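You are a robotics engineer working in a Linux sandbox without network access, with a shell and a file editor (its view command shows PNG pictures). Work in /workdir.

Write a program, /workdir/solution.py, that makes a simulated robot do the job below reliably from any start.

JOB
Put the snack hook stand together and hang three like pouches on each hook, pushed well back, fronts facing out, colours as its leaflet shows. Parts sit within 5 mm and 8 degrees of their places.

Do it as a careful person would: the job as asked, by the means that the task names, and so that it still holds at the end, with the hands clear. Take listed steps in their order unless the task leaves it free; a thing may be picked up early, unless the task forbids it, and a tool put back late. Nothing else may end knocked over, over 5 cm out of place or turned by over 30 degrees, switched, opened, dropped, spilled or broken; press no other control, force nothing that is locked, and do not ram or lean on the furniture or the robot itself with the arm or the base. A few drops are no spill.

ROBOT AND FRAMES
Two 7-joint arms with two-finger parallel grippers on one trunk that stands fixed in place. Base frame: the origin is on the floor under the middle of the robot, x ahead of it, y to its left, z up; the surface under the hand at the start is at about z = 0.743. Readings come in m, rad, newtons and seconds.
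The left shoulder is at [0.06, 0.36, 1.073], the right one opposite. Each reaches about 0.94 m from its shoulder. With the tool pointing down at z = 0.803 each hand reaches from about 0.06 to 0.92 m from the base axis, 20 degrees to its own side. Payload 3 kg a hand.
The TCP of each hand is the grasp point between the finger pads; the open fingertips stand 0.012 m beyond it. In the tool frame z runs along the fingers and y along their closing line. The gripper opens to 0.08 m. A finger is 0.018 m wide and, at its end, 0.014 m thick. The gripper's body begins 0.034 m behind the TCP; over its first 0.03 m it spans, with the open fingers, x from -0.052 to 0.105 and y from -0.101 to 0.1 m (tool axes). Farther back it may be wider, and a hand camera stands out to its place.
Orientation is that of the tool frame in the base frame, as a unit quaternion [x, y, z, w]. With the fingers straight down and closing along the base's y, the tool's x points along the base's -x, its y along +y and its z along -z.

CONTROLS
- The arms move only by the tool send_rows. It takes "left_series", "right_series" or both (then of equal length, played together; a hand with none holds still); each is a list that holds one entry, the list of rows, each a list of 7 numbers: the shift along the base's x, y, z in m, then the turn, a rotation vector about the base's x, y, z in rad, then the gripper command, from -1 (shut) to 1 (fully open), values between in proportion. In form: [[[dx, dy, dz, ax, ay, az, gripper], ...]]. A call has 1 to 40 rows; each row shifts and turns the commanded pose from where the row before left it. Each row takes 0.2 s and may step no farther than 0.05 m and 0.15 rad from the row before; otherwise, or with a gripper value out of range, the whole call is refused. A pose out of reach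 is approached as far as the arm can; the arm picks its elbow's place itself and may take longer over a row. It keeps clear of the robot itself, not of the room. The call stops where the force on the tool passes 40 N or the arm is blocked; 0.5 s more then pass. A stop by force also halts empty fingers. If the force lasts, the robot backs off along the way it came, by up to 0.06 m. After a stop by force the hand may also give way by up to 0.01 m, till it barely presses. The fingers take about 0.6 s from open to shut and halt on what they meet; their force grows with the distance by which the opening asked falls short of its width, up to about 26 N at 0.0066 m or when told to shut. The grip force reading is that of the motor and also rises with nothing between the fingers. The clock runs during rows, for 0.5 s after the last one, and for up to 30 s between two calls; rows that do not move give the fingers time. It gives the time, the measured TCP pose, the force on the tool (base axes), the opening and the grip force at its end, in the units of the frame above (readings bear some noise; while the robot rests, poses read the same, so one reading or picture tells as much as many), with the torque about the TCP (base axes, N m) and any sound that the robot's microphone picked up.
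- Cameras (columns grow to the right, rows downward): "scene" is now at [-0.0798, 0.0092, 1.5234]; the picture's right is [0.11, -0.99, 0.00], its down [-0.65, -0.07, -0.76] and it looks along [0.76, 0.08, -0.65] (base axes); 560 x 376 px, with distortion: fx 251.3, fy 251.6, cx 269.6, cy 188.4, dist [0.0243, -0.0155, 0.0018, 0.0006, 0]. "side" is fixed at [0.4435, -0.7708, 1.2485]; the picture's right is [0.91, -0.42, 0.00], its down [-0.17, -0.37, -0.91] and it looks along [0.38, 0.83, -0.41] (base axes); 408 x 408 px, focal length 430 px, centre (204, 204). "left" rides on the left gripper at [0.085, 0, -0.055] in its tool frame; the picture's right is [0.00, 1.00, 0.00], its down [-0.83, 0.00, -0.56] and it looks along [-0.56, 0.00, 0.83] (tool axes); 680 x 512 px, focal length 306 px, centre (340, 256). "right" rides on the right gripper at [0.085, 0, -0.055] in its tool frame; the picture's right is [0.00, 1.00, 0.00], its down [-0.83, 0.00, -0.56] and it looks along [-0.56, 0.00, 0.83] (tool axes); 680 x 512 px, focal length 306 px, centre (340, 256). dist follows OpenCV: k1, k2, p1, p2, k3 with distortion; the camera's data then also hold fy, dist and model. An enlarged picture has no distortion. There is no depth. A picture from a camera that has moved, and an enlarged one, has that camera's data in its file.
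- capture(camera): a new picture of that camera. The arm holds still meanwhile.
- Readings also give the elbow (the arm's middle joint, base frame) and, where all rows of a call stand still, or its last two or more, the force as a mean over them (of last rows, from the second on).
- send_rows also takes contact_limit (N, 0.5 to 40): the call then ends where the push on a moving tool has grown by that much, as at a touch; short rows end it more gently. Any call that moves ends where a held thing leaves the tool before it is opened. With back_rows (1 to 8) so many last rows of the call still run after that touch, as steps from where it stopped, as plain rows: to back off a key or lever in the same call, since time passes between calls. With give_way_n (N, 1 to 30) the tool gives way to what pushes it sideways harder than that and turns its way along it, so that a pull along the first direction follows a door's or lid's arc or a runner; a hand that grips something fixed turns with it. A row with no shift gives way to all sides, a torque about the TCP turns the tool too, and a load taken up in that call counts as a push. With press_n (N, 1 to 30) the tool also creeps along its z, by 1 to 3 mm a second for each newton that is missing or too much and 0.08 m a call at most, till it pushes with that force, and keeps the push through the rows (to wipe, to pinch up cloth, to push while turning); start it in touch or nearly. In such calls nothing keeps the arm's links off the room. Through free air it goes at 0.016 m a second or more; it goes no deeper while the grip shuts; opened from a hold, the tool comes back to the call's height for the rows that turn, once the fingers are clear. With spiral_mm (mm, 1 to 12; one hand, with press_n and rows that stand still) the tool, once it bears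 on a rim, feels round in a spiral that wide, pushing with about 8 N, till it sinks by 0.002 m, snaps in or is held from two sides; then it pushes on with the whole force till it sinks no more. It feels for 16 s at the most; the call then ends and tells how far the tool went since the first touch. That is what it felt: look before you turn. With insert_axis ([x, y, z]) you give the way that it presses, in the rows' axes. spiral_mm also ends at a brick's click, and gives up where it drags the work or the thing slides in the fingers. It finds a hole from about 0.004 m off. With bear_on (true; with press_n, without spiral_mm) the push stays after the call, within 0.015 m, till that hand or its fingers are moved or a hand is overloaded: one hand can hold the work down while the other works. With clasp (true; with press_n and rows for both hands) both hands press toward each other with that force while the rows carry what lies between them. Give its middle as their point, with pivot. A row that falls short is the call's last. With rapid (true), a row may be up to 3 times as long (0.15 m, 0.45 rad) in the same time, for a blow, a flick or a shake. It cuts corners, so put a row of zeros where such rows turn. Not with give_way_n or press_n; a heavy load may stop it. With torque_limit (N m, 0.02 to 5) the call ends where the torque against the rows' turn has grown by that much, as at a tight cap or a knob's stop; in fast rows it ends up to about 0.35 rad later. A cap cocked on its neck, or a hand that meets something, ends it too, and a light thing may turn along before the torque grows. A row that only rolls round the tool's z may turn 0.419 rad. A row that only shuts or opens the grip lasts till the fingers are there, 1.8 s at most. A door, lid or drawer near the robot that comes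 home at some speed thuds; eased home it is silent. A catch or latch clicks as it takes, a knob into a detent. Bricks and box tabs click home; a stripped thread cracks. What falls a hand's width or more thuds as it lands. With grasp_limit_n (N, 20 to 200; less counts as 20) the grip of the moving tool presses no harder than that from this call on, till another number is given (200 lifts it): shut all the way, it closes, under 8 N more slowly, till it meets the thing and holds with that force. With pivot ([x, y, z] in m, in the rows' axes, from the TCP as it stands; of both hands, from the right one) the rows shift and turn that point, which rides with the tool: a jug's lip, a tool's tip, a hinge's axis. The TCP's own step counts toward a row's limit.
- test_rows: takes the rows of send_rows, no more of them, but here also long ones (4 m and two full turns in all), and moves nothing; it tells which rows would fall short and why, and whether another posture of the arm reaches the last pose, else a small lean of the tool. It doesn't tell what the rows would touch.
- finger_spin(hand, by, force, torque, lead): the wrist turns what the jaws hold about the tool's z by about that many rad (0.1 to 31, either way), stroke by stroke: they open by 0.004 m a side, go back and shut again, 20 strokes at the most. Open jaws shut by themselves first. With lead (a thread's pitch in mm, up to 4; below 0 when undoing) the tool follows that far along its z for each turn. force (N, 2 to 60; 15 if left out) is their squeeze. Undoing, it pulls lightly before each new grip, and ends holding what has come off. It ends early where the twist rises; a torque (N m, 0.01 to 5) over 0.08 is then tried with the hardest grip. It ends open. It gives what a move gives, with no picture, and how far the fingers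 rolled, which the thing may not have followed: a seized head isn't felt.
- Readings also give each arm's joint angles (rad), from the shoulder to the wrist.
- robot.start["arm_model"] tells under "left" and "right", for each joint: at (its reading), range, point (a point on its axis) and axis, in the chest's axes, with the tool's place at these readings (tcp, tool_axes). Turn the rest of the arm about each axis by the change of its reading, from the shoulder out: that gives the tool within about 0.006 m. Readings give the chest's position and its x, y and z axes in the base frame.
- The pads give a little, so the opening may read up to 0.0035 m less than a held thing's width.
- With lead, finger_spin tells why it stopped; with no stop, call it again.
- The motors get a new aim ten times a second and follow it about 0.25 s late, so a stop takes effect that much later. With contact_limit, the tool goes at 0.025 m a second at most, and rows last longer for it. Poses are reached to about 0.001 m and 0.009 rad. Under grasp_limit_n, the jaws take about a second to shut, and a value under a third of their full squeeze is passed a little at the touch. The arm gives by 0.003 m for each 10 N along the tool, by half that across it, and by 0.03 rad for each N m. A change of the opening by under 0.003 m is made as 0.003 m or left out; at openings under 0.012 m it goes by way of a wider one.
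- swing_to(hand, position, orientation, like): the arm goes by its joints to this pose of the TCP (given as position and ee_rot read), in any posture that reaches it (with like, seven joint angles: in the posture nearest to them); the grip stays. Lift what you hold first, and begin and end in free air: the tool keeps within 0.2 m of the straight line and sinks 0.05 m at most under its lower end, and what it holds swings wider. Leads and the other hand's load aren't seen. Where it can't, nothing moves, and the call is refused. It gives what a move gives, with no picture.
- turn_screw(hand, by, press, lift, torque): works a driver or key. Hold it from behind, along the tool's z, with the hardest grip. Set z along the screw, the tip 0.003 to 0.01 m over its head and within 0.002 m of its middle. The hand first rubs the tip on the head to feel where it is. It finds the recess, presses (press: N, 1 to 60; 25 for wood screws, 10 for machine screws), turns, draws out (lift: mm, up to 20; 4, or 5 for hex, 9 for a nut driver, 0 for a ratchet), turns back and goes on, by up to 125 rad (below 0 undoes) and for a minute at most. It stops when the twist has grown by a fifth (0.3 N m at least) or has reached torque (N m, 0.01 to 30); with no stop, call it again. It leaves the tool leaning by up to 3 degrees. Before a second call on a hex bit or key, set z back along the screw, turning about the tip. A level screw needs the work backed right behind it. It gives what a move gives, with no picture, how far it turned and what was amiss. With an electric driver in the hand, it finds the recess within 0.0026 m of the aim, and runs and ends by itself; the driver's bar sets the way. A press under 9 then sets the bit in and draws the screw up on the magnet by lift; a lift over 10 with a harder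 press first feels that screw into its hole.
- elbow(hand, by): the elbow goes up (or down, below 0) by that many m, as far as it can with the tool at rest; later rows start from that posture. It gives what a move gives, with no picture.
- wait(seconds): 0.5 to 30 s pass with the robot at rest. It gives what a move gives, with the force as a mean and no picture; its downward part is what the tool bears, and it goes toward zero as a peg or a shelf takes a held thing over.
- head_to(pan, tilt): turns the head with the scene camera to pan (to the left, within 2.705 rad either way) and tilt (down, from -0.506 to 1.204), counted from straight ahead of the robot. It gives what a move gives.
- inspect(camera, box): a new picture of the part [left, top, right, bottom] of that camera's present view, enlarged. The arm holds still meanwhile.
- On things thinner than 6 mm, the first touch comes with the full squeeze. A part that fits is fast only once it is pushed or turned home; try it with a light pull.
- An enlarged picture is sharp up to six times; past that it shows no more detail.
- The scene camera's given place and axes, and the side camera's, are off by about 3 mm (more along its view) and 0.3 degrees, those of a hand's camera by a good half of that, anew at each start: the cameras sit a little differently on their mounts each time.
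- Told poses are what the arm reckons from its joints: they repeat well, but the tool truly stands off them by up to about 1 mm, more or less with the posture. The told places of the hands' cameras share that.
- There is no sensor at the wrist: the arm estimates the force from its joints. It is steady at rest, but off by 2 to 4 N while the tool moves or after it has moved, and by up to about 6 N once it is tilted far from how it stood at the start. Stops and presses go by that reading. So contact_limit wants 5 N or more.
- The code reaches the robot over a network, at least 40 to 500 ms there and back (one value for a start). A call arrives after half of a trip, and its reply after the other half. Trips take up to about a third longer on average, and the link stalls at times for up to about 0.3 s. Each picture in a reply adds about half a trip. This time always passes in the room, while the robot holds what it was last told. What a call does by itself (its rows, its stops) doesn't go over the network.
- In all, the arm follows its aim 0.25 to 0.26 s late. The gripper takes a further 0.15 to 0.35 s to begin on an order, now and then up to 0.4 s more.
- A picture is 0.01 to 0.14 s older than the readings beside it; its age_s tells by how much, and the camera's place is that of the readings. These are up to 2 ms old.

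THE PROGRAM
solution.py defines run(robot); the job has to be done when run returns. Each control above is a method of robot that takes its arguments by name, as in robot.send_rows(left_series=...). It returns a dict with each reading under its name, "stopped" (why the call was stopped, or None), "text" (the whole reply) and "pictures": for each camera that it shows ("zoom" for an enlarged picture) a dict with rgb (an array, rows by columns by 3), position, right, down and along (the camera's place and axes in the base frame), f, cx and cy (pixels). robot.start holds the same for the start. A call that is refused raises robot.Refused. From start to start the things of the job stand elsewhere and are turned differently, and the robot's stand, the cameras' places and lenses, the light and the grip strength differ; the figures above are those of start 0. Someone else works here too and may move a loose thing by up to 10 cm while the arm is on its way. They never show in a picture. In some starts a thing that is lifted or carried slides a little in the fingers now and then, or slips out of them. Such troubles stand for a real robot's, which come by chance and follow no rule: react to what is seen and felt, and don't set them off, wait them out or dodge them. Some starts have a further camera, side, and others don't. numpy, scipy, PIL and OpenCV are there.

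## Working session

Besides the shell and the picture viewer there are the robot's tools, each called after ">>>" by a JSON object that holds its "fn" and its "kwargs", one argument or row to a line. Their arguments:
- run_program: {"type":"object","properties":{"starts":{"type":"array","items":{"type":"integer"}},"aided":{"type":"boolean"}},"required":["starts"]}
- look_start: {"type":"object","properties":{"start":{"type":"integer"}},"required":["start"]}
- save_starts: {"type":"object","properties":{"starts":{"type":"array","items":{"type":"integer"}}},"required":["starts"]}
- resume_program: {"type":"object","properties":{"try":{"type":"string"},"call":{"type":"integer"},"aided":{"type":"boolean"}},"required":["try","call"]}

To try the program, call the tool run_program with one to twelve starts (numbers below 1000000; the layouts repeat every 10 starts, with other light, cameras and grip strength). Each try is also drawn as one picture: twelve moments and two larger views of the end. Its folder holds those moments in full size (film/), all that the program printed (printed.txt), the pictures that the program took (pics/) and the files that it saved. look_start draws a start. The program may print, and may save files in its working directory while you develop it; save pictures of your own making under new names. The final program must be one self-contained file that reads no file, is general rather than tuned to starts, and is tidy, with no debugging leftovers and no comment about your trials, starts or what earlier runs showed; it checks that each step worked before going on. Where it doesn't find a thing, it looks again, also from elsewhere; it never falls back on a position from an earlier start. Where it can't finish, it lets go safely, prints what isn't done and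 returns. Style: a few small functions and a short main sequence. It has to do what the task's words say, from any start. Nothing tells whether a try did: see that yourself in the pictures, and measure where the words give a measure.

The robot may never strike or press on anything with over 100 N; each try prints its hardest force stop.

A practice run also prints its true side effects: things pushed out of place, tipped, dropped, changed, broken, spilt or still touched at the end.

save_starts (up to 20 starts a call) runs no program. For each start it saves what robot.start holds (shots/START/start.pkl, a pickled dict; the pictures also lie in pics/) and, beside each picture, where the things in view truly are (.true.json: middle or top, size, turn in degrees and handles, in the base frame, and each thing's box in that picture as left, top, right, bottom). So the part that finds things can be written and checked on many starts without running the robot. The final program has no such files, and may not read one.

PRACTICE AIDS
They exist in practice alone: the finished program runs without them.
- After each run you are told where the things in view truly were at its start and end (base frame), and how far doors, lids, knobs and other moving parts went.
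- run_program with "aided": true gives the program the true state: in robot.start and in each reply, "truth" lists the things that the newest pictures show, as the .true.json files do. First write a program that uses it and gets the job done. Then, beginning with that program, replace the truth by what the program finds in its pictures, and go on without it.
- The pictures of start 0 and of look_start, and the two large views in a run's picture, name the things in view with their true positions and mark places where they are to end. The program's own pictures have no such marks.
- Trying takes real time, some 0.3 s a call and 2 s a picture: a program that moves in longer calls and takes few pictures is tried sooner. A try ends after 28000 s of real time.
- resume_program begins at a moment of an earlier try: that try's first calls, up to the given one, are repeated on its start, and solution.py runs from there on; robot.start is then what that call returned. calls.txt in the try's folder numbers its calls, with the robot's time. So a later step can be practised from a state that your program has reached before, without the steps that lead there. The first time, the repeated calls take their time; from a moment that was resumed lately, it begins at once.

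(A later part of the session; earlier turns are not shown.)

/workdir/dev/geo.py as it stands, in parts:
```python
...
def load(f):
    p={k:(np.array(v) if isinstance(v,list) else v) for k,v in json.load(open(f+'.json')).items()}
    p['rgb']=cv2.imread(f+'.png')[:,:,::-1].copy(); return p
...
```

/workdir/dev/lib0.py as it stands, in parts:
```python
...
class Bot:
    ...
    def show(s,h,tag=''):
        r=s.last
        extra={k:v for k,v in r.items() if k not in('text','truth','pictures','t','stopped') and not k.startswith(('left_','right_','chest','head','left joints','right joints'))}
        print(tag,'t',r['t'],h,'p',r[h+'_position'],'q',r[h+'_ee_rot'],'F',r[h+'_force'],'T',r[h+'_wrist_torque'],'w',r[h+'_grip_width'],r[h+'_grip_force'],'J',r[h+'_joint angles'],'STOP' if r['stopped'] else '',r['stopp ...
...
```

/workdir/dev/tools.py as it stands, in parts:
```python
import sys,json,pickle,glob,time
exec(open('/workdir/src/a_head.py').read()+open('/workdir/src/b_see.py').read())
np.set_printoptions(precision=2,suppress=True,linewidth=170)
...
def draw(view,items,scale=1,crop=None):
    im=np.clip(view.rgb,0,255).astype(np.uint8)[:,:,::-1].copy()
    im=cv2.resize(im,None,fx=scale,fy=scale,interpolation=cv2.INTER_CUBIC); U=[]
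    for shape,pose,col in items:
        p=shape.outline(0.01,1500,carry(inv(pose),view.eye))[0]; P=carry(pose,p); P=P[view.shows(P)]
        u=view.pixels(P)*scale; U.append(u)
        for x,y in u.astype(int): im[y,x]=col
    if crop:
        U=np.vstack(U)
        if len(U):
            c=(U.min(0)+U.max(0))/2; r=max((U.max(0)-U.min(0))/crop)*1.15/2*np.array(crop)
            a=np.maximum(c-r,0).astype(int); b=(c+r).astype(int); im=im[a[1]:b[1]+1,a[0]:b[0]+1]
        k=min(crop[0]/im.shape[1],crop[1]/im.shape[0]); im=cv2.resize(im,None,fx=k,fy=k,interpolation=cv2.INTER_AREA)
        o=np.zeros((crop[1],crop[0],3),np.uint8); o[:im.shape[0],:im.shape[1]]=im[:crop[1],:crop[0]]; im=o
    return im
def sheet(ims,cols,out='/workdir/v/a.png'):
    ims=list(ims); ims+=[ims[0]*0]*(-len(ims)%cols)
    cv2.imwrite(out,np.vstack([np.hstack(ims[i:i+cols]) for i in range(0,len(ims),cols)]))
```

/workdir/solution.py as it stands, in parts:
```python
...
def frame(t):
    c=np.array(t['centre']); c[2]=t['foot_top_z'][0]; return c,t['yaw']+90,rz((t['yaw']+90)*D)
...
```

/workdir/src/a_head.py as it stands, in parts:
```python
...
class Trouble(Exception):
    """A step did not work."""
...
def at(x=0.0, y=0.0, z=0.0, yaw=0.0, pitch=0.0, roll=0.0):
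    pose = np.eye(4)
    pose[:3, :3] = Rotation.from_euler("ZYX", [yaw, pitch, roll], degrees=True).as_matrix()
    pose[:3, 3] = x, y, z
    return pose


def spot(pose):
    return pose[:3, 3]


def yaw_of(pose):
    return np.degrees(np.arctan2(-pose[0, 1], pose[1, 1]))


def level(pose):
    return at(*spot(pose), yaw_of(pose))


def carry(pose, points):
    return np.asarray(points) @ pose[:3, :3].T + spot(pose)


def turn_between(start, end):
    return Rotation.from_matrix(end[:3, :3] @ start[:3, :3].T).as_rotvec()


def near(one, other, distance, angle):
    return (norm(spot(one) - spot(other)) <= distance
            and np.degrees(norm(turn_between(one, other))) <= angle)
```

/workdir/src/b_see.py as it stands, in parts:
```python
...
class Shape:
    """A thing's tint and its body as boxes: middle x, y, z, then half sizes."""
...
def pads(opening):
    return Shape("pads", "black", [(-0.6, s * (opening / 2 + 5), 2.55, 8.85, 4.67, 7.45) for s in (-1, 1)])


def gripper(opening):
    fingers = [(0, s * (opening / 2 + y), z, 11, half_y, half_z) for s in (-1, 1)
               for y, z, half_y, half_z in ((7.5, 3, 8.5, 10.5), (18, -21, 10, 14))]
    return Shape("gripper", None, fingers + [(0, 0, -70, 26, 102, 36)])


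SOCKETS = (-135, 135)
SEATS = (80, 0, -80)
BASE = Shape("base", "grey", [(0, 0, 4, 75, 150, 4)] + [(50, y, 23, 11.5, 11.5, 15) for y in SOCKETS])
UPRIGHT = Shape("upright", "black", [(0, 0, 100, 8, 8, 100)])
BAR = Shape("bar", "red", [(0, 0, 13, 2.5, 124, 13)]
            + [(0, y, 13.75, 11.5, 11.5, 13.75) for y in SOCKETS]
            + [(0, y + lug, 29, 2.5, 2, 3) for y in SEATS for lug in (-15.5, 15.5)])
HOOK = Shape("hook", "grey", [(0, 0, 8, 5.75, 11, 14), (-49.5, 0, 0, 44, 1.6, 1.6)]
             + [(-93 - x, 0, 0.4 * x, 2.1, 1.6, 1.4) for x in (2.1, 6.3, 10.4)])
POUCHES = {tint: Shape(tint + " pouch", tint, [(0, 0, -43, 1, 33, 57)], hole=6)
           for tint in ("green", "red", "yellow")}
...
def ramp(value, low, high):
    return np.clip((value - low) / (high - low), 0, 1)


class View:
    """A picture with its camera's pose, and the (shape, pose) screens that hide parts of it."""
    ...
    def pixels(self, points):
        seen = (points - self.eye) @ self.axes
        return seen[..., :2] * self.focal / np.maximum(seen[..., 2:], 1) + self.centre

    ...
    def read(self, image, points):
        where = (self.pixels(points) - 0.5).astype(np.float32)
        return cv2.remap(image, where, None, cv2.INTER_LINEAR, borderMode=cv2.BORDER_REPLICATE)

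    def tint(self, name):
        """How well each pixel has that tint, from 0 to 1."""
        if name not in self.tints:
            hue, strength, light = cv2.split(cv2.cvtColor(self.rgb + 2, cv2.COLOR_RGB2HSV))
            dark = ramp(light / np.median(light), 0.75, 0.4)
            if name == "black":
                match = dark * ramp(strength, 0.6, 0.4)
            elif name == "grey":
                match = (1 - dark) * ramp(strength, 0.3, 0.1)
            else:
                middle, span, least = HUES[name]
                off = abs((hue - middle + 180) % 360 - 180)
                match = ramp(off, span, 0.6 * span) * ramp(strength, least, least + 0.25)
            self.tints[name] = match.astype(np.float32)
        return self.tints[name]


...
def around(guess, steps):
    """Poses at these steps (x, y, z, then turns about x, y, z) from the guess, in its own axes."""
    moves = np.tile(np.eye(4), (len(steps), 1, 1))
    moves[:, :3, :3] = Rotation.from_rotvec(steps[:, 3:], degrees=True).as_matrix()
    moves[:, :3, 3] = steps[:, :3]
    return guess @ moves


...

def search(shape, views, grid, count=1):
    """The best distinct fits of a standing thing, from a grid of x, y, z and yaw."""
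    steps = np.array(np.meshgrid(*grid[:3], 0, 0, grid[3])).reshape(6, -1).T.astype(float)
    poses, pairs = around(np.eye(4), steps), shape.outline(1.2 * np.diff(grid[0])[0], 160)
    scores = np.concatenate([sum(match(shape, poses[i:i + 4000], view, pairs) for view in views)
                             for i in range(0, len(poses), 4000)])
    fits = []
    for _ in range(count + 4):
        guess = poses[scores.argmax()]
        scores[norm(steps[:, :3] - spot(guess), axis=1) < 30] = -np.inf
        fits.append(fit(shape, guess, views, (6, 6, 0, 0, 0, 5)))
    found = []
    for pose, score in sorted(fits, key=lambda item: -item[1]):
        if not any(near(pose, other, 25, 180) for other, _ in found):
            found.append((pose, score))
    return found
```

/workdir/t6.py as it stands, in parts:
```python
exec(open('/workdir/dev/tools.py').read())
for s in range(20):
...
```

```bash
cd /workdir && python - <<'E'
s=open('src/b_see.py').read()
s=s.replace("cv2.cvtColor(self.rgb + 2, cv2.COLOR_RGB2HSV)","cv2.cvtColor(self.rgb + 0.02, cv2.COLOR_RGB2HSV)")
s=s.replace("ramp(light / np.median(light), 0.75, 0.4)","ramp(light, 0.62, 0.35)").replace("ramp(strength, 0.3, 0.1)","ramp(strength, 0.27, 0.1)")
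s=s.replace('''def search(shape, views, grid, count=1):
    """The best distinct fits of a standing thing, from a grid of x, y, z and yaw."""''','''def search(shape, views, frame, grid, count=1):
    """The best distinct fits of a standing thing, from a grid of x, y, z and yaw in a frame."""''').replace("around(np.eye(4), steps)","around(frame, steps)")
s=s.replace('''POUCHES = {''','''REST = Shape("hook rest", "wood", [(-25, 0, 2, 35, 75, 2), (0, 0, 23, 2.5, 75, 23)])
POUCHES = {''')
open('src/b_see.py','w').write(s)
s=open('dev/tools.py').read()
s=s.replace("np.clip(view.rgb,0,255)","np.clip(view.rgb*160,0,255)")
open('dev/tools.py','w').write(s)
E
cat > src/c_hand.py <<'E'

# ---------------------------------------------------------------- the hands

DOWN = at(pitch=180)


def hold(x=0.0, y=0.0, z=0.0, lean=0.0, tip=0.0, spin=0.0):
    """A tool pointing down. Lean brings its wrist toward the robot, tip to the right;
    spin swings its camera from the robot's side round to the right."""
    return at(x, y, z, pitch=-lean, roll=tip) @ at(yaw=spin) @ DOWN


class Hand:
    def __init__(self, robot, side):
        self.robot, self.side, self.sign = robot, side, 1 if side == "left" else -1
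        self.shoulder = np.array([60, 360 * self.sign, 1073])
        self.opening, self.offset, self.white = 80, np.zeros(3), np.ones(3)
        self.note(robot.start)

    def note(self, reply):
        self.pose = at(*1000 * np.array(reply[self.side + "_position"]))
        self.pose[:3, :3] = Rotation.from_quat(reply[self.side + "_ee_rot"]).as_matrix()
        self.width = 1000 * reply[self.side + "_grip_width"]
        return reply

    def slack(self, pose):
        """How much farther than to this pose the arm could stretch."""
        to_shoulder = self.shoulder - carry(pose, [0, 0, -207])
        along = to_shoulder @ pose[:3, 2]
        return 719 - np.hypot(along, np.sqrt(to_shoulder @ to_shoulder - along ** 2) - 88)

    def first_in_reach(self, poses, spare=6):
        return next((pose for pose in poses if self.slack(pose) > spare), None)

    def split(self, pose):
        """Position, tilt and spin, the spin counted within the wrist's range."""
        turn = Rotation.from_matrix((pose @ DOWN)[:3, :3])
        low = -np.pi * (1 + self.sign / 4)
        spin = (2 * np.arctan2(*turn.as_quat()[2:]) - low) % (2 * np.pi) + low
        return np.r_[spot(pose), (turn * Rotation.from_rotvec([0, 0, -spin])).as_rotvec(), spin]

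    @staticmethod
    def join(parts):
        pose = at(*parts[:3])
        pose[:3, :3] = Rotation.from_rotvec(parts[3:6]).as_matrix()
        return pose @ at(yaw=np.degrees(parts[6])) @ DOWN

    def send(self, steps, **limits):
        """Plays the steps and tells why they were stopped, if they were."""
        rows = [[*map(float, step), self.opening / 40 - 1] for step in steps]
        for first in range(0, len(rows), 40):
            series = {self.side + "_series": [rows[first:first + 40]]}
            stopped = self.note(self.robot.send_rows(**series, **limits))["stopped"]
            if stopped:
                return stopped
        return None

    def move(self, goal, step=40, **limits):
        start = self.split(self.pose)
        change = self.split(goal) - start
        count = int(max(norm(change[:3]) / step, (norm(change[3:6]) + abs(change[6])) / 0.145)) + 1
        poses = [self.join(start + change * k / count) for k in range(count + 1)]
        return self.send([[*(spot(b) - spot(a)) / 1000, *turn_between(a, b)]
                          for a, b in zip(poses, poses[1:])], **limits)

    def trim(self, goal, step=15):
        for _ in range(3):
            if near(self.pose, goal, 0.6, 0.25) or self.move(goal, step):
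                return

    def rise(self, height, step=40):
        return self.move(at(z=height) @ self.pose, step)

    def travel(self, goal, height):
        """Goes up to at least that height, across, and down to the goal."""
        for end in (self.pose, goal):
            via = at(z=max(0, height - spot(end)[2])) @ end
            while self.slack(via) < 4:
                via[:2, 3] += 0.01 * (self.shoulder - spot(via))[:2]
            if not near(via, self.pose, 5, 3):
                self.move(via)
        if not near(goal, self.pose, 5, 3):
            self.move(goal)

    def grip(self, opening):
        if opening != self.opening:
            self.opening = opening
            self.send([[0] * 6] * 3)

    def calibrate(self):
        """Learns the camera's colour cast, and where it truly sits, from the open fingers."""
        self.grip(80)
        picture = self.robot.capture(camera=self.side)["pictures"][self.side]
        self.lens, self.lens_pose = View(picture), self.pose
        flanks = [(9, s * y, z) for s in (-1, 1) for y, z in ((52, 0), (52, 4), (57, -18), (59, -22))]
        self.white = np.median(self.lens.read(self.lens.rgb, carry(self.pose, [flanks]))[0], axis=0)
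        seen, score = fit(pads(self.width), self.pose, [View(picture, 0, self.white)], (2.5, 2, 2.5, 0, 0, 0))
        self.offset = spot(inv(seen) @ self.pose)
        return score > 0.5

    def look(self, point=None, radius=0, screens=()):
        """A view, enlarged about the point if one is given."""
        if point is None:
            picture = self.robot.capture(camera=self.side)["pictures"][self.side]
        else:
            lens, point = self.lens, carry(self.lens_pose @ inv(self.pose), point)
            part = radius * lens.focal / ((point - lens.eye) @ lens.axes[:, 2]) / lens.size[1]
            half = lens.size * np.clip(part, 0.1, 0.5)
            middle = np.clip(lens.pixels(point), half, lens.size - half)
            box = [int(edge) for edge in (*(middle - half), *(middle + half))]
            picture = self.robot.inspect(camera=self.side, box=box)["pictures"]["zoom"]
        return View(picture, self.pose[:3, :3] @ self.offset, self.white, [self.screen(), *screens])

    def screen(self):
        return gripper(self.width), self.pose


def lookout(point, heading, distance, lean):
    """The tool pose whose camera faces the point from that distance."""
    return at(*point, yaw=heading) @ hold(lean=lean) @ at(0.562 * distance - 85, 0, 55 - 0.827 * distance)

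E
cat > src/d_job.py <<'E'

# ---------------------------------------------------------------- the job

UPRIGHT_HOLD = hold(z=188, lean=15)
BAR_HOLD = hold(z=22, spin=-90)
HOOK_HOLD = hold(z=23, tip=-17, spin=-90)
POUCH_DEPTHS = (25.5, 49.5, 73.5)
HOOK_TIP, HOOK_BEND = (-105.5, 0, 5), (-93, 0, 0)


def pouch_hold(tip, lean=0):
    return hold(z=7.5, lean=0, tip=tip, spin=90) @ at(z=-12)


def sure(result, least, what):
    pose, score = result
    if score < least:
        raise Trouble(what + " not seen")
    return pose


class Job:
    def __init__(self, robot):
        self.left, self.right = Hand(robot, "left"), Hand(robot, "right")
        self.table = 743

    def travel(self, hand, goal):
        hand.travel(goal, self.table + 285)

    def overlook(self, hand):
        self.travel(hand, lookout((770, 330 if hand is self.left else -230, self.table), 0, 500, 0))

    def find(self, shape, views, z=0, count=1, y=(-250, 750), step=8):
        grid = (np.arange(480, 1020, step), np.arange(*y, step), z, np.arange(-40, 41, 8))
        return search(shape, views, at(z=self.table), grid, count)

    def both(self, point, radius, screens=()):
        return [hand.look(point, radius, [other.screen(), *screens])
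                for hand, other in ((self.left, self.right), (self.right, self.left))]

    def survey(self):
        for hand in (self.left, self.right):
            self.overlook(hand)
            hand.calibrate()
        views = self.both(None, 0)
        base = sure(self.find(BASE, views, y=(-200, 350), step=12)[0], 0.2, "base")
        self.base = sure(fit(BASE, base, views, (6, 4, 8, 0, 0, 1)), 0.3, "base")
        self.table = spot(self.base)[2]
        self.rest = sure(self.find(REST, views[:1])[0], 0.2, "rest")
        self.right.look(np.array([1000, -120, self.table + 80]), 220)
        self.colours = ("green", "red", "yellow")

    def workable(self, base):
        return min(self.left.slack(base @ at(50, SOCKETS[0], 50) @ UPRIGHT_HOLD),
                   self.left.slack(base @ at(50, SEATS[2], 230) @ HOOK_HOLD),
                   self.right.slack(base @ at(25, SEATS[0], 230) @ pouch_hold(12))) > 15

    def stroke(self):
        for lean in range(-5, 46):
            for hand in (self.left, self.right):
                z = 12 * np.cos(np.radians(lean)) + 9 * abs(np.sin(np.radians(lean)))
                push = hold(89, 0, z, lean=lean, spin=180)
                if hand.slack(self.base @ push) > 5:
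                    return hand, push, 36 if lean > 0 else 80, True
        hand = self.left if yaw_of(self.base) < 14 else self.right
        push = hand.first_in_reach(self.base @ hold(27, 135 * hand.sign, 34, lean=lean, spin=-90) for lean in range(11))
        if push is None:
            raise Trouble("the base is out of reach")
        return hand, inv(self.base) @ push, 45, False

    def draw_base_near(self):
        last = None
        for _ in range(12):
            needed = next(d for d in range(0, 400, 5) if self.workable(at(x=-d) @ self.base))
            if not needed:
                break
            hand, push, length, on_table = self.stroke()
            if last != (hand, on_table):
                if last and last[0] is not hand:
                    self.overlook(last[0])
                self.travel(hand, at(z=70) @ self.base @ push)
                self.base = sure(fit(BASE, self.base, [hand.look()], (4, 4, 0, 0, 0, 2)), 0.3, "base")
            last = hand, on_table
            hand.trim(at(z=12) @ self.base @ push)
            hand.move(at(z=-4 * on_table) @ self.base @ push, 2.5, contact_limit=5)
            length = min(length, needed + 15)
            turn = np.clip(6 - yaw_of(self.base), -length / 12, length / 12) * on_table
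            goal = self.base @ at(-length, yaw=turn)
            hand.move(at(z=1) @ goal @ inv(self.base) @ hand.pose, 6)
            hand.move(goal @ at(6, 0, 40) @ push, 12)
            hand.rise(50)
            guess = goal @ at(5) if on_table else self.base @ at(-12, yaw=8)
            self.base = sure(fit(BASE, guess, [hand.look()], (8, 5, 0, 0, 0, 4)), 0.3, "base")
        if last and last[0] is self.right:
            self.overlook(self.right)

    def pinch(self, hand, goal, width):
        hand.trim(at(z=30) @ goal)
        hand.trim(goal, 8)
        hand.grip(0)
        if abs(hand.width - width) > 1.2:
            raise Trouble("missed")

    def seat(self, shape, grasp, place, gap, focus, radius, doubt, find_place):
        hand = self.left
        for attempt in range(3):
            views = self.both(carry(place, focus), radius)
            held = sure(fit(shape, hand.pose @ inv(grasp), views, doubt), 0.2, shape.name)
            for view in views:
                view.screens.append((shape, held))
            grasp, place = inv(held) @ hand.pose, find_place(views)
            hand.trim(at(z=gap - 5) @ place @ grasp)
            hand.move(at(z=-5) @ place @ grasp, 3, contact_limit=7)
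            if spot(hand.pose @ inv(grasp))[2] < spot(place)[2] + 3:
                hand.grip(hand.width + 14)
                hand.rise(50, 15)
                return place
            hand.move(at(z=gap) @ place @ grasp, 10)
        raise Trouble("would not seat")

    def mount_upright(self, y):
        hand, place = self.left, self.base @ at(50, y, 8)
        self.overlook(hand)
        found = [pose for pose, score in self.find(UPRIGHT, [hand.look()], 12, 2, y=(spot(self.base)[1] + 160, 750)) if score > 0.4]
        upright = min(found, key=lambda pose: spot(pose)[1])
        hand.grip(50)
        self.travel(self.right, lookout(carry(place, (0, 0, 40)), 55, 330, 16))
        self.travel(hand, at(z=50) @ upright @ UPRIGHT_HOLD)
        upright = sure(fit(UPRIGHT, upright, [hand.look()], (3, 3, 0, 0, 0, 10)), 0.3, "upright")
        self.pinch(hand, upright @ UPRIGHT_HOLD, 16)
        grasp = inv(upright) @ hand.pose
        hand.rise(45, 10)
        self.travel(hand, at(z=42) @ place @ grasp)

        def find_place(views):
            return sure(fit(BASE, self.base, views, (2, 2, 1, 0, 0, 0.3)), 0.2, "base") @ at(50, y, 8)
        self.seat(UPRIGHT, grasp, place, 42, (0, 0, 50), 90, (3, 1, 3, 0.3, 1.5, 0), find_place)

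    def fetch_bar(self):
        hand = self.left
        self.overlook(hand)
        bar = sure(self.find(BAR, [hand.look()], y=(50, 750))[0], 0.3, "bar")
        goal = hand.first_in_reach((bar @ hold(z=41, lean=lean, spin=180) for lean in range(10, 46)), 3)
        grasp = inv(bar) @ goal
        hand.grip(52)
        self.travel(hand, at(z=45) @ goal)
        bar = sure(fit(BAR, bar, [hand.look()], (3, 3, 0, 0, 0, 1.5)), 0.3, "bar")
        hand.trim(at(z=10) @ bar @ grasp)
        hand.move(at(z=-6) @ bar @ grasp, 2, contact_limit=5)
        hand.rise(1.5)
        hand.grip(0)
        grasp = inv(bar) @ hand.pose
        hand.rise(65, 10)
        place = self.base @ at(-45, 0, 8)
        aside = self.base @ at(110, 50, 65)
        hand.move(aside @ grasp, 25)
        hand.move(place @ at(0, 50, 57) @ grasp, 25)
        hand.move(place @ at(z=8) @ grasp, 20)
        hand.move(place @ at(z=-5) @ grasp, 2.5, contact_limit=5)
        hand.grip(52)
        hand.rise(30, 15)

    def mount_bar(self):
        hand, place, bar = self.left, self.base @ at(50, 0, 184), self.base @ at(-45, 0, 8)
        self.travel(self.right, lookout(spot(place), 50, 420, 35))
        hand.grip(30)
        self.travel(hand, at(z=60) @ bar @ BAR_HOLD)
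        bar = sure(fit(BAR, bar, [hand.look()], (3, 3, 0, 0, 0, 1.5)), 0.3, "bar")
        self.pinch(hand, bar @ BAR_HOLD, 5)
        grasp = inv(bar) @ hand.pose
        hand.rise(30, 10)
        self.travel(hand, at(z=36) @ place @ grasp)
        self.bar = self.seat(BAR, grasp, place, 36, (0, -40, 30), 150, (1, 3, 3, 1.5, 0, 0.5), lambda views: place)

    def mount_hook(self, y):
        hand, place = self.left, self.bar @ at(0, y, 7)
        self.travel(self.right, lookout(spot(place), 55, 360, 30))
        hand.grip(30)
        self.travel(hand, self.rest @ at(-30, 0, 130) @ HOOK_HOLD)
        view = hand.look()
        self.rest = sure(fit(REST, self.rest, [view], (4, 4, 0, 0, 0, 3)), 0.3, "rest")
        hook = sure(fit(HOOK, self.rest @ at(0, y * 50 / 80, 27, pitch=-2), [view], (2, 3, 0, 0, 0, 2)), 0.1, "hook")
        self.pinch(hand, level(hook) @ HOOK_HOLD, 11.4)
        grasp = inv(level(hook)) @ hand.pose
        hand.rise(40, 8)
        self.travel(hand, at(z=38) @ place @ grasp)

        def find_place(views):
            return sure(fit(BAR, self.bar, views, (2, 2, 1, 0, 0, 0.5)), 0.2, "bar") @ at(0, y, 7)
        self.seat(HOOK, grasp, place, 38, (-30, 0, 30), 75, (1, 3, 3, 3, 0, 0), find_place)

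    def hang_pouch(self, shape, y, depth):
        hand, hook = self.right, self.bar @ at(0, y, 7, pitch=-4)
        self.travel(self.left, lookout(carry(hook, HOOK_TIP), yaw_of(self.bar) - 50, 330, 36))
        hand.grip(20)
        self.travel(hand, lookout((770, -260, self.table + 100), 20, 380, 0))
        found = [pose for pose, score in self.find(shape, [hand.look()], 104, 3, y=(-600, spot(self.base)[1] - 150)) if score > 0.3]
        pouch = min(found, key=lambda pose: spot(pose) @ pose[:3, 0])
        grasp = pouch_hold(12)
        goal = hand.first_in_reach(pouch @ at(z=7.5, pitch=-lean) @ at(z=-7.5) @ grasp for lean in range(25))
        approach = inv(pouch) @ goal
        self.travel(hand, pouch @ at(-45, 0, 50) @ approach)
        pouch = sure(fit(shape, pouch, [hand.look()], (3, 3, 0, 0, 0, 3)), 0.2, shape.name)
        hand.trim(at(z=20) @ pouch @ approach)
        hand.trim(pouch @ approach, 8)
        if approach[0, 2] > 0.03:
            hand.move(pouch @ at(-110 * approach[0, 2]) @ approach, 5)
        hand.grip(0)
        hand.rise(40, 10)
        hand.travel(pouch @ at(-30, 0, 140) @ grasp, self.table + 260)
        front = at(*carry(hook, HOOK_TIP), yaw_of(self.bar)) @ at(-42)
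        hand.move(front @ at(-15, -y - 150, 55) @ grasp)
        hand.move(front @ grasp)
        views = self.both(carry(front, (35, 0, -10)), 70)
        held = sure(fit(shape, hand.pose @ inv(grasp), views[:1], (0.5, 3, 3, 4, 0, 0)), 0.2, shape.name)
        for view in views:
            view.screens.append((shape, held))
        hook = sure(fit(HOOK, hook, views, (4, 1.5, 1, 0, 3, 1.5)), 0.05, "hook")
        grasp = inv(held) @ hand.pose
        yaw = yaw_of(self.bar)
        hand.trim(at(*carry(hook, HOOK_TIP), yaw) @ at(-20, 0, 1) @ grasp)
        for point, step in ((HOOK_TIP, 4), (HOOK_BEND, 3), ((-depth, 0, -1), 5)):
            if hand.move(at(*carry(hook, point), yaw) @ grasp, step, contact_limit=8):
                raise Trouble("snagged")
        hand.trim(at(*carry(hook, (-depth, 0, -3)), yaw) @ grasp, 3)
        self.both(carry(hook, (-70, 0, 0)), 70)
        hand.grip(7)
        hand.rise(25, 6)

    def main(self):
        self.survey()
        self.draw_base_near()
        self.mount_upright(SOCKETS[0])
        self.fetch_bar()
        self.mount_upright(SOCKETS[1])
        self.mount_bar()
        for y in SEATS:
            self.mount_hook(y)
        for depth in POUCH_DEPTHS:
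            for colour, y in zip(self.colours, SEATS):
                self.hang_pouch(POUCHES[colour], y, depth)
        self.overlook(self.right)
        self.left.look()


def run(robot):
    Job(robot).main()
E
cat > dev/hook.py <<'E'


# ================= development wrapper (not part of the final program)
import pickle, traceback, sys, time
np.set_printoptions(precision=1, suppress=True, linewidth=200)
CHEAT = __CHEAT__
_S = dict(truth=[], n=0, t=0, pic=0, hands=[])
def _six(T): return np.r_[spot(T), Rotation.from_matrix(T[:3, :3]).as_euler('ZYX', degrees=True)]
class _Robot:
    def __init__(s, r): s.r = r; s.start = r.start; s.Refused = r.Refused
    def __getattr__(s, name):
        def call(**kw):
            r = getattr(s.r, name)(**kw); _S['n'] += 1; _S['t'] = r.get('t', _S['t'])
            for p in (r.get('pictures') or {}).values():
                p['truth'] = r.get('truth') or []; p['n'] = _S['n']
            if name == 'send_rows':
                h = 'left' if 'left_series' in kw else 'right'; rows = kw[h + '_series'][0]
                ex = {k: v for k, v in r.items() if k not in ('text', 'truth', 'pictures', 't', 'stopped') and not k.startswith(('left_', 'right_', 'chest', 'head', 'left joints', 'right joints', 'stopped in'))}
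                if ex == _S.get('ex'): ex = {}
                else: _S['ex'] = ex
                who = [f.name for f in traceback.extract_stack()[:-2] if f.name not in ('main', 'run', '<module>', '_run')][-3:]
                print('  #%d %.0fs %s %s n%d p%s F%s w%.1f' % (_S['n'], _S['t'], h[0].upper(), '/'.join(who), len(rows), 1000 * np.array(r[h + '_position']), np.array(r[h + '_force']), 1000 * r[h + '_grip_width']),
                      ('STOP ' + ('touch' if 'changed by as much' in r['stopped'] else '!!' + r['stopped'])) if r['stopped'] else '', '!!REACH' if 'out of reach' in r['text'] else '', ('!!' + str(ex)) if ex else '')
            return r
        return call
_vi = View.__init__
def _vinit(self, picture, shift=0.0, white=1.0, screens=()):
    _vi(self, picture, shift, white, screens)
    self.truth, self.n, self.white = picture.get('truth', []), picture.get('n', 0), white
    self.meta = {k: v for k, v in picture.items() if k not in ('rgb', 'truth')}; self.shift = shift
View.__init__ = _vinit
_NAMES = {'base': 'base', 'upright': 'upright', 'bar': 'cross', 'hook': 'display', 'green': 'pea snack', 'red': 'haw', 'yellow': 'peanut', 'rod': 'display'}
def _truths(shape, views):
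    out = {}
    key = _NAMES.get(shape.name.split()[0]) if shape.name != 'hook rest' else None
    for v in views:
        for t in v.truth:
            if key and key in t['name']:
                c = 1000 * np.array(t['centre']); y = t['yaw'] + 90
                if key == 'upright': y = (y + 45) % 90 - 45
                T = at(*c, y)
                if key == 'display': T = T @ at(pitch=-t['tilt']) @ at(50, 0, -8)
                else: T = T @ at(z={'base': -19, 'upright': -100, 'cross': -16}.get(key, 43))
                out[tuple(np.round(c / 8))] = (T, t['tilt'])
    return list(out.values())
def _dump(kind, shape, views, **kw):
    _S['pic'] += 1
    pk = lambda s: (s.name, s.tint, s.boxes, s.hole)
    pickle.dump(dict(kind=kind, shape=pk(shape), who=[f.name for f in traceback.extract_stack()[:-2]][-3:], truths=_truths(shape, views),
                     views=[dict(meta=v.meta, shift=v.shift, white=v.white, n=v.n, truth=v.truth, screens=[(pk(s), p) for s, p in v.screens]) for v in views], **kw), _S['log'])
    _S['log'].flush()
_fit, _search = fit, search
def fit(shape, guess, views, doubt):
    pose, score = _fit(shape, guess, views, doubt)
    if _S.get('in'): return pose, score
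    _dump('fit', shape, views, guess=guess, doubt=doubt, pose=pose, score=score)
    T = _truths(shape, views); msg = ''
    if T:
        t, tilt = min(T, key=lambda t: norm(spot(t[0]) - spot(guess)))
        mid = at(z=100) if shape.name == 'upright' else np.eye(4)
        e = _six(inv(t @ mid) @ pose @ mid); msg = 'err%s tilt %d' % (e, tilt)
        if norm(e[:3]) > 3 or abs(e[3:]).max() > (6 if shape.name == 'upright' else 2.5): msg += ' !!OFF'
        if CHEAT and ('OFF' in msg or score < 0.31 or shape.name == 'hook'): pose, score2 = t, 1.0
        else: score2 = score
    else: score2 = max(score, 0.5) if CHEAT else score
    print('FIT %d %s %.2f' % (_S['pic'], shape.name, score), 'at', _six(pose), 'd', _six(inv(guess) @ pose), msg)
    return pose, score2
def search(shape, views, frame, grid, count=1):
    _S['in'] = 1; t0 = time.time()
    try: found = _search(shape, views, frame, grid, count)
    finally: _S['in'] = 0
    _dump('search', shape, views, frame=frame, grid=grid, count=count, found=found)
    T = [t for t, _ in _truths(shape, views) if abs(spot(inv(frame) @ t)[2] - np.mean(grid[2])) < (15 if shape.name == 'base' else 3.5)]
    print('SEARCH %d' % _S['pic'], shape.name, '%.1fs' % (time.time() - t0), len(T), [(round(s, 2), int(min([norm(spot(p) - spot(t)) for t in T] or [-1]))) for p, s in found])
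    return [(t, 1.0) for t in T] if CHEAT and T else found
_run = run
def run(robot):
    _S['log'] = open('fits.pkl', 'wb')
    try: _run(_Robot(robot))
    except Exception: print('!!CRASH', traceback.format_exc())
    for i in range(42): print(' ' * 80)
E
cat > build.sh <<'E'
#!/bin/bash
# build.sh final | dev | cheat
cd /workdir
if [ "$1" = final ]; then cat src/*.py > solution.py; else
c=False; [ "$1" = cheat ] && c=True
(cat src/*.py; sed "s/__CHEAT__/$c/" dev/hook.py; [ -n "$2" ] && cat $2) > solution.py; fi
python -c "import ast;ast.parse(open('/workdir/solution.py').read())"; wc -l solution.py
E
chmod +x build.sh; ./build.sh cheat
```

```text
665 solution.py
```

>>> {"fn": "run_program", "kwargs": {
  "starts": [0,8],
  "aided": true
}}

```text
start 0: the program ran to its end; ended at 799 s after 509 calls; force stops 0; side effects: none; picture: runs/014_start0/film.png
truly, at the start (base frame, m): hook stand base middle [0.741, 0.129, 0.762], turned -91.0 degrees; square upright middle [0.65, 0.613, 0.855], turned -79.0 degrees; square upright middle [0.662, 0.554, 0.855], turned -79.0 degrees; cross bar middle [0.913, 0.341, 0.759], turned -104.0 degrees; display hook middle [0.67, 0.424, 0.776], turned -57.0 degrees; pea snack pouch middle [0.733, -0.219, 0.804], turned -81.0 degrees; pea snack pouch middle [0.798, -0.284, 0.804], turned -81.0 degrees; pea snack pouch middle [0.831, -0.131, 0.804], turned -81.0 degrees; display hook middle [0.697, 0.382, 0.776], turned -57.0 degrees; haw sweet pouch middle [0.743, -0.292, 0.804], turned -81.0 degrees; haw sweet pouch middle [0.776, -0.139, 0.804], turned -81.0 degrees; haw sweet pouch middle [0.841, -0.203, 0.804], turned -81.0 degrees; display hook middle [0.725, 0.34, 0.776], turned -57.0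 degrees; peanut snack pouch middle [0.722, -0.147, 0.804], turned -81.0 degrees; peanut snack pouch middle [0.787, -0.211, 0.804], turned -81.0 degrees; peanut snack pouch middle [0.852, -0.276, 0.804], turned -81.0 degrees
truly, at the end (base frame, m): hook stand base middle [0.613, 0.122, 0.762], turned -84.0 degrees; square upright middle [0.646, 0.261, 0.851], turned -84.0 degrees; square upright middle [0.675, -0.007, 0.851], turned -84.0 degrees; cross bar middle [0.657, 0.126, 0.943], turned -84.0 degrees; display hook middle [0.599, 0.201, 0.937], turned -84.0 degrees; pea snack pouch middle [0.624, 0.205, 0.885], turned -84.0 degrees; pea snack pouch middle [0.602, 0.201, 0.883], turned -84.0 degrees; pea snack pouch middle [0.58, 0.197, 0.88], turned -85.0 degrees; display hook middle [0.608, 0.121, 0.937], turned -84.0 degrees; haw sweet pouch middle [0.632, 0.123, 0.885], turned -85.0 degrees; haw sweet pouch middle [0.609, 0.121, 0.882], turned -84.0 degrees; haw sweet pouch middle [0.586, 0.119, 0.88], turned -85.0 degrees; display hook middle [0.616, 0.041, 0.937], turned -84.0 degrees; peanut snack pouch middle [0.641, 0.046, 0.885], turned -85.0 degrees; peanut snack pouch middle [0.618, 0.042, 0.883], turned -84.0 degrees; peanut snack pouch middle [0.595, 0.039, 0.88], turned -84.0 degrees

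start 8: the program ran to its end; ended at 946 s after 560 calls; force stops 0; side effects: none; picture: runs/014_start8/film.png
truly, at the start (base frame, m): hook stand base middle [0.793, -0.021, 0.763], turned -82.0 degrees; square upright middle [0.651, 0.46, 0.856], turned -106.0 degrees; square upright middle [0.635, 0.403, 0.856], turned -106.0 degrees; cross bar middle [0.794, 0.347, 0.76], turned -97.0 degrees; display hook middle [0.669, 0.317, 0.778], turned -93.0 degrees; pea snack pouch middle [0.712, -0.341, 0.805], turned -77.0 degrees; pea snack pouch middle [0.782, -0.4, 0.805], turned -77.0 degrees; pea snack pouch middle [0.803, -0.245, 0.805], turned -77.0 degrees; display hook middle [0.667, 0.267, 0.778], turned -93.0 degrees; haw sweet pouch middle [0.729, -0.412, 0.805], turned -77.0 degrees; haw sweet pouch middle [0.75, -0.258, 0.805], turned -77.0 degrees; haw sweet pouch middle [0.819, -0.316, 0.805], turned -77.0 degrees; display hook middle [0.665, 0.217, 0.778], turned -93.0 degrees; peanut snack pouch middle [0.696, -0.27, 0.805], turned -77.0 degrees; peanut snack pouch middle [0.766, -0.329, 0.805], turned -77.0 degrees; peanut snack pouch middle [0.836, -0.388, 0.805], turned -77.0 degrees
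truly, at the end (base frame, m): hook stand base middle [0.608, -0.051, 0.763], turned -84.0 degrees; square upright middle [0.642, 0.088, 0.853], turned -84.0 degrees; square upright middle [0.668, -0.181, 0.853], turned -84.0 degrees; cross bar middle [0.652, -0.047, 0.945], turned -84.0 degrees; display hook middle [0.595, 0.027, 0.939], turned -84.0 degrees; pea snack pouch middle [0.619, 0.031, 0.887], turned -83.0 degrees; pea snack pouch middle [0.597, 0.028, 0.884], turned -84.0 degrees; pea snack pouch middle [0.573, 0.024, 0.881], turned -84.0 degrees; display hook middle [0.603, -0.052, 0.939], turned -84.0 degrees; haw sweet pouch middle [0.627, -0.051, 0.887], turned -85.0 degrees; haw sweet pouch middle [0.605, -0.051, 0.884], turned -84.0 degrees; haw sweet pouch middle [0.582, -0.054, 0.881], turned -84.0 degrees; display hook middle [0.611, -0.132, 0.939], turned -84.0 degrees; peanut snack pouch middle [0.634, -0.127, 0.887], turned -85.0 degrees; peanut snack pouch middle [0.613, -0.131, 0.884], turned -84.0 degrees; peanut snack pouch middle [0.589, -0.134, 0.881], turned -84.0 degrees
```

```bash
cd /workdir; grep -E "^FIT|^SEARCH|!!" runs/014_start0/printed.txt | sed 's/ at \[[^]]*\] d \[[^]]*\]//; s/  */ /g' | cut -c1-170
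```

```text
FIT 1 pads 0.78 
FIT 2 pads 0.77 
SEARCH 3 base 2.2s 1 [(0.89, 2)]
FIT 4 base 0.89 err[ 0.9 -2. 0.3 -0.2 0. 0. ] tilt 0
SEARCH 5 hook rest 2.3s 0 [(0.64, -1)]
FIT 6 base 0.59 err[-1.2 0.1 0.3 -0.5 0. 0. ] tilt 0
FIT 7 base 0.74 err[-1.1 0.1 0.3 0.1 0. 0. ] tilt 0
FIT 8 base 0.67 err[-1.6 -1.5 0.3 -0.3 0. 0. ] tilt 0
FIT 9 base 0.69 err[-0.7 -1.1 0.3 -0.2 0. 0. ] tilt 0
SEARCH 10 upright 2.3s 2 [(0.67, 3)]
FIT 11 upright 0.83 err[6.8 0.7 0. 0.8 0. 0. ] tilt 0 !!OFF
FIT 12 upright 0.83 err[ 1.6 0.4 0.6 -0. 0. -0.3] tilt 0
FIT 13 base 0.80 err[-0.3 0. 1.4 0.1 0. 0. ] tilt 0
SEARCH 14 bar 1.5s 1 [(0.88, 0)]
FIT 15 bar 0.75 err[ 0.3 -0. 0. -0.3 0. 0. ] tilt 0
SEARCH 16 upright 1.8s 1 [(0.83, 17)]
FIT 17 upright 0.85 err[1.7 0.4 0. 0.9 0. 0. ] tilt 0
FIT 18 upright 0.79 err[ 0.8 0. 0. -0.2 -0.4 -0.2] tilt 0
FIT 19 base 0.76 err[ 1.5 0.1 -2.3 -0.1 0. 0. ] tilt 0
 #113 194s R travel/travel/move n2 p[ 557.2 132.4 1017.1] F[-0.1 1. -0.4] w80.0 !!REACH !!{'right hand out of reach, approached as far as the arm can': 'row 2 (row 2: the
FIT 20 bar 0.60 err[ 1.2 -1.9 0.3 0.3 0. 0. ] tilt 0
FIT 21 bar 0.60 err[ 0.5 -1. -0.4 0.1 -0. 0.3] tilt 1
FIT 22 hook rest 0.41 
FIT 23 hook 0.65 err[ 0.9 -0.2 0.6 0.2 -0. 0. ] tilt 2
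FIT 24 hook 0.36 err[ 1.2 -1.5 0.3 -0.5 -0.1 -0.5] tilt 0
FIT 25 bar 0.70 err[ 0.4 -0.4 -0.5 -0. 0. 0. ] tilt 0
FIT 26 hook rest 0.39 
FIT 27 hook 0.57 err[1.1 0.3 0.6 0.2 0. 0. ] tilt 2
FIT 28 hook 0.32 err[ 0.3 -0.4 0.3 0.6 0.1 0.5] tilt 0
FIT 29 bar 0.64 err[ 0.5 -0.7 -0.4 -0. 0. 0. ] tilt 0
FIT 30 hook rest 0.34 
FIT 31 hook 0.56 err[ 1. -1.4 0.4 -0.2 0. -0. ] tilt 2
FIT 32 hook 0.31 err[ 1.1 -1.4 -1. -0.2 0.8 -1. ] tilt 1
FIT 33 bar 0.61 err[ 0.5 -0.8 -0.4 -0.1 0. 0. ] tilt 0
SEARCH 34 green pouch 2.7s 3 [(0.7, 1)]
FIT 35 green pouch 0.35 err[ 0.1 -0.4 0. 0.1 0. 0. ] tilt 0
FIT 36 green pouch 0.52 err[ 1. -2. 0.8 0.2 -0.2 -0.6] tilt 0
FIT 37 hook 0.40 err[ 1. -1.2 0.9 0. -0.4 -0. ] tilt 2
SEARCH 38 red pouch 2.5s 3 [(0.76, 2)]
FIT 39 red pouch 0.32 err[0.9 0.3 0. 0.4 0. 0. ] tilt 0
FIT 40 red pouch 0.61 err[ 1. -0.4 0.5 0.3 -0.4 -2.1] tilt 1
FIT 41 hook 0.59 err[ 1.2 -0.7 -0.3 0.2 0.4 -0. ] tilt 4
SEARCH 42 yellow pouch 2.9s 3 [(0.55, 2)]
FIT 43 yellow pouch 0.39 err[ 0.9 -1.1 0. -0.9 0. 0. ] tilt 0
FIT 44 yellow pouch 0.53 err[ 1.6 -1.3 0.6 -0.5 -0. -2.2] tilt 0
FIT 45 hook 0.68 err[ 0.3 -1.3 -0.3 0.1 0.4 -0. ] tilt 4
SEARCH 46 green pouch 3.0s 2 [(0.76, 1)]
FIT 47 green pouch 0.33 err[ 0.9 -1.9 0. 0.3 0. 0. ] tilt 0
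FIT 48 green pouch 0.61 err[ 1.6 -0.8 -0.3 0.2 -0.3 -2. ] tilt 1
FIT 49 hook 0.48 err[ 1.2 -1.1 -0. -0.1 0.3 -0. ] tilt 5
SEARCH 50 red pouch 2.5s 2 [(0.72, 2)]
FIT 51 red pouch 0.38 err[ 2. 0.2 0. -0. 0. 0. ] tilt 0
FIT 52 red pouch 0.65 err[ 1.6 -0.2 1. 0. 0.1 -2.4] tilt 0
FIT 53 hook 0.39 err[ 1.4 -1.7 0.1 -0.4 -0. -0. ] tilt 6
SEARCH 54 yellow pouch 2.9s 2 [(0.66, 2)]
FIT 55 yellow pouch 0.31 err[ 1.2 -1.9 0. 0.1 0. 0. ] tilt 0
FIT 56 yellow pouch 0.59 err[ 2.2 -0.3 1.1 -0.5 0.2 -2.1] tilt 0
FIT 57 hook 0.40 err[ 1.1 -0.8 -0.6 0.3 0.6 -0. ] tilt 7
SEARCH 58 green pouch 2.6s 1 [(0.69, 1)]
FIT 59 green pouch 0.41 err[ 0.4 -1.1 0. -0.9 0. 0. ] tilt 0
FIT 60 green pouch 0.67 err[ 2.4 -2.7 -0.4 -0.3 -0.1 -1.1] tilt 0 !!OFF
FIT 61 hook 0.37 err[ 1.6 -1.5 -1.1 -0.1 0.7 -0. ] tilt 7
SEARCH 62 red pouch 2.5s 1 [(0.74, 3)]
FIT 63 red pouch 0.37 err[1.8 0.3 0. 0. 0. 0. ] tilt 0
FIT 64 red pouch 0.61 err[ 1.8 -1.2 0.7 -0.3 -0.1 -2.3] tilt 0
FIT 65 hook 0.29 err[ 1.8 -1.3 -0.9 0.1 0.6 -0. ] tilt 7
SEARCH 66 yellow pouch 2.9s 1 [(0.6, 1)]
FIT 67 yellow pouch 0.38 err[ 0.7 -0.5 0. -1.3 0. 0. ] tilt 0
FIT 68 yellow pouch 0.62 err[ 1.4 -0.5 1.2 -0.1 -0.3 -1.8] tilt 0
FIT 69 hook 0.26 err[ 1.4 -0.7 -1.1 0.3 0.7 -0. ] tilt 7
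```

```bash
cd /workdir && cat >> dev/tools.py <<'E'
def records(run):
    run=glob.glob(f'/workdir/runs/{run}')[0]; f=open(glob.glob(run+'/**/fits.pkl',recursive=True)[0],'rb'); out=[]
    while True:
        try: r=pickle.load(f); r['run']=run; r['id']=len(out)+1; out.append(r)
        except EOFError: return out
def mkview(run,v):
    f=[g for g in glob.glob(f"{run}/pics/{v['n']:03d}_*.png")][0]
    p=dict(v['meta']); p['rgb']=cv2.imread(f)[:,:,::-1].copy()
    w=View(p,v['shift'],v['white'],[(Shape(*s),q) for s,q in v['screens']]); w.truth=v['truth']; return w
def views_of(r): return [mkview(r['run'],v) for v in r['views']]
def shape_of(r):
    n=r['shape'][0]
    for s in [x for x in globals().values() if isinstance(x,Shape)]+list(POUCHES.values()):
        if s.name==n: return s
    return Shape(*r['shape'])
E
cat > show.py <<'E'
exec(open('/workdir/dev/tools.py').read())
# show.py cols run:id,id run:id ...
ims=[]
for a in sys.argv[2:]:
    run,ids=a.split(':'); R=records(run)
    for i in ids.split(','):
        full=i.endswith('f'); r=R[int(i.rstrip('f'))-1]; sh=Shape(*r['shape'])
        items=[(sh,r['pose'],(0,255,0))] if r['kind']=='fit' else [(sh,p,(0,255,0) if s>0.3 else (255,0,255)) for p,s in r['found']]
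        for v in views_of(r): ims.append(cv2.resize(draw(v,items,1),(480,360),interpolation=cv2.INTER_AREA) if full else draw(v,items,1,(480,360)))
sheet(ims,int(sys.argv[1]))
E
cat > fl.sh <<'E'
#!/bin/bash
grep -E "^FIT|^SEARCH|!!|^[A-Za-z]" runs/$1/printed.txt | sed 's/ at \[[^]]*\] d \[[^]]*\]//; s/  */ /g' | cut -c1-${2:-170}
E
chmod +x fl.sh; ./fl.sh 014_start8 400 | grep -E '!!|SEARCH|base'; grep -E '#113' runs/014_start0/printed.txt | cut -c100-500; python show.py 3 014_start0:10f,11f,16f,5,22f,23,24,35
```

```text
SEARCH 3 base 2.3s 1 [(0.82, 4)]
FIT 4 base 0.90 err[ 0.6 -2.5 2.6 0.7 0. 0. ] tilt 0 !!OFF
SEARCH 5 hook rest 2.2s 0 [(0.63, -1)]
FIT 6 base 0.83 err[ 0.3 -2.3 0. 0.5 0. 0. ] tilt 0
FIT 7 base 0.79 err[-0. -1.9 0. 0.6 0. 0. ] tilt 0
FIT 8 base 0.76 err[-0.9 -2. 0. 0.6 0. 0. ] tilt 0
FIT 9 base 0.76 err[-1.2 -1.3 0. -0.3 0. 0. ] tilt 0
FIT 10 base 0.76 err[-1.5 -0.7 0. 0.6 0. 0. ] tilt 0
FIT 11 base 0.70 err[-1.6 -0.7 0. 0.7 0. 0. ] tilt 0
FIT 12 base 0.67 err[-1.6 -1.8 0. 0.4 0. 0. ] tilt 0
FIT 13 base 0.63 err[-2.6 -2.6 0. 0.3 0. 0. ] tilt 0 !!OFF
FIT 14 base 0.58 err[-2.2 2.4 0. 0.2 0. 0. ] tilt 0 !!OFF
FIT 15 base 0.53 err[-2.7 2.1 0. -0.4 0. 0. ] tilt 0 !!OFF
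SEARCH 16 upright 1.6s 2 [(0.91, 206)]
FIT 19 base 0.74 err[-2.2 -0.8 3.4 -0.2 0. 0. ] tilt 0 !!OFF
FIT 21 base 0.75 err[-1.7 -0.5 2.8 -0.3 0. 0. ] tilt 0 !!OFF
SEARCH 22 bar 1.8s 1 [(0.93, 2)]
SEARCH 24 upright 1.6s 1 [(0.91, 196)]
FIT 27 base 0.82 err[-0.1 -1.6 0.9 -0.2 0. 0. ] tilt 0
FIT 28 bar 0.65 err[-0.1 -3.6 0. 0.1 0. 0. ] tilt 0 !!OFF
FIT 32 hook 0.29 err[-1. -2.9 -1.3 -0.2 2.3 -1.3] tilt 2 !!OFF
SEARCH 42 green pouch 2.5s 3 [(0.63, 2)]
SEARCH 46 red pouch 2.8s 3 [(0.61, 1)]
SEARCH 50 yellow pouch 2.8s 3 [(0.56, 3)]
SEARCH 54 green pouch 2.2s 2 [(0.68, 2)]
SEARCH 58 red pouch 3.0s 2 [(0.63, 1)]
SEARCH 62 yellow pouch 2.7s 2 [(0.5, 0)]
SEARCH 66 green pouch 2.7s 1 [(0.64, 2)]
SEARCH 70 red pouch 2.8s 1 [(0.78, 3)]
FIT 72 red pouch 0.55 err[ 0.9 -0.5 0.5 -0.4 0.1 -3. ] tilt 0 !!OFF
SEARCH 74 yellow pouch 2.5s 1 [(0.67, 2)]
ght hand out of reach, approached as far as the arm can': 'row 2 (row 2: the arm would meet the other arm; short by 0.01 m and 0.0 rad)'}Traceback (most recent call last):
  File "/workdir/show.py", line 9, in <module>
    for v in views_of(r): ims.append(cv2.resize(draw(v,items,1),(480,360),interpolation=cv2.INTER_AREA) if full else draw(v,items,1,(480,360)))
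             ~~~~~~~~^^^
  File "<string>", line 36, in views_of
  File "<string>", line 33, in mkview
IndexError: list index out of range
```

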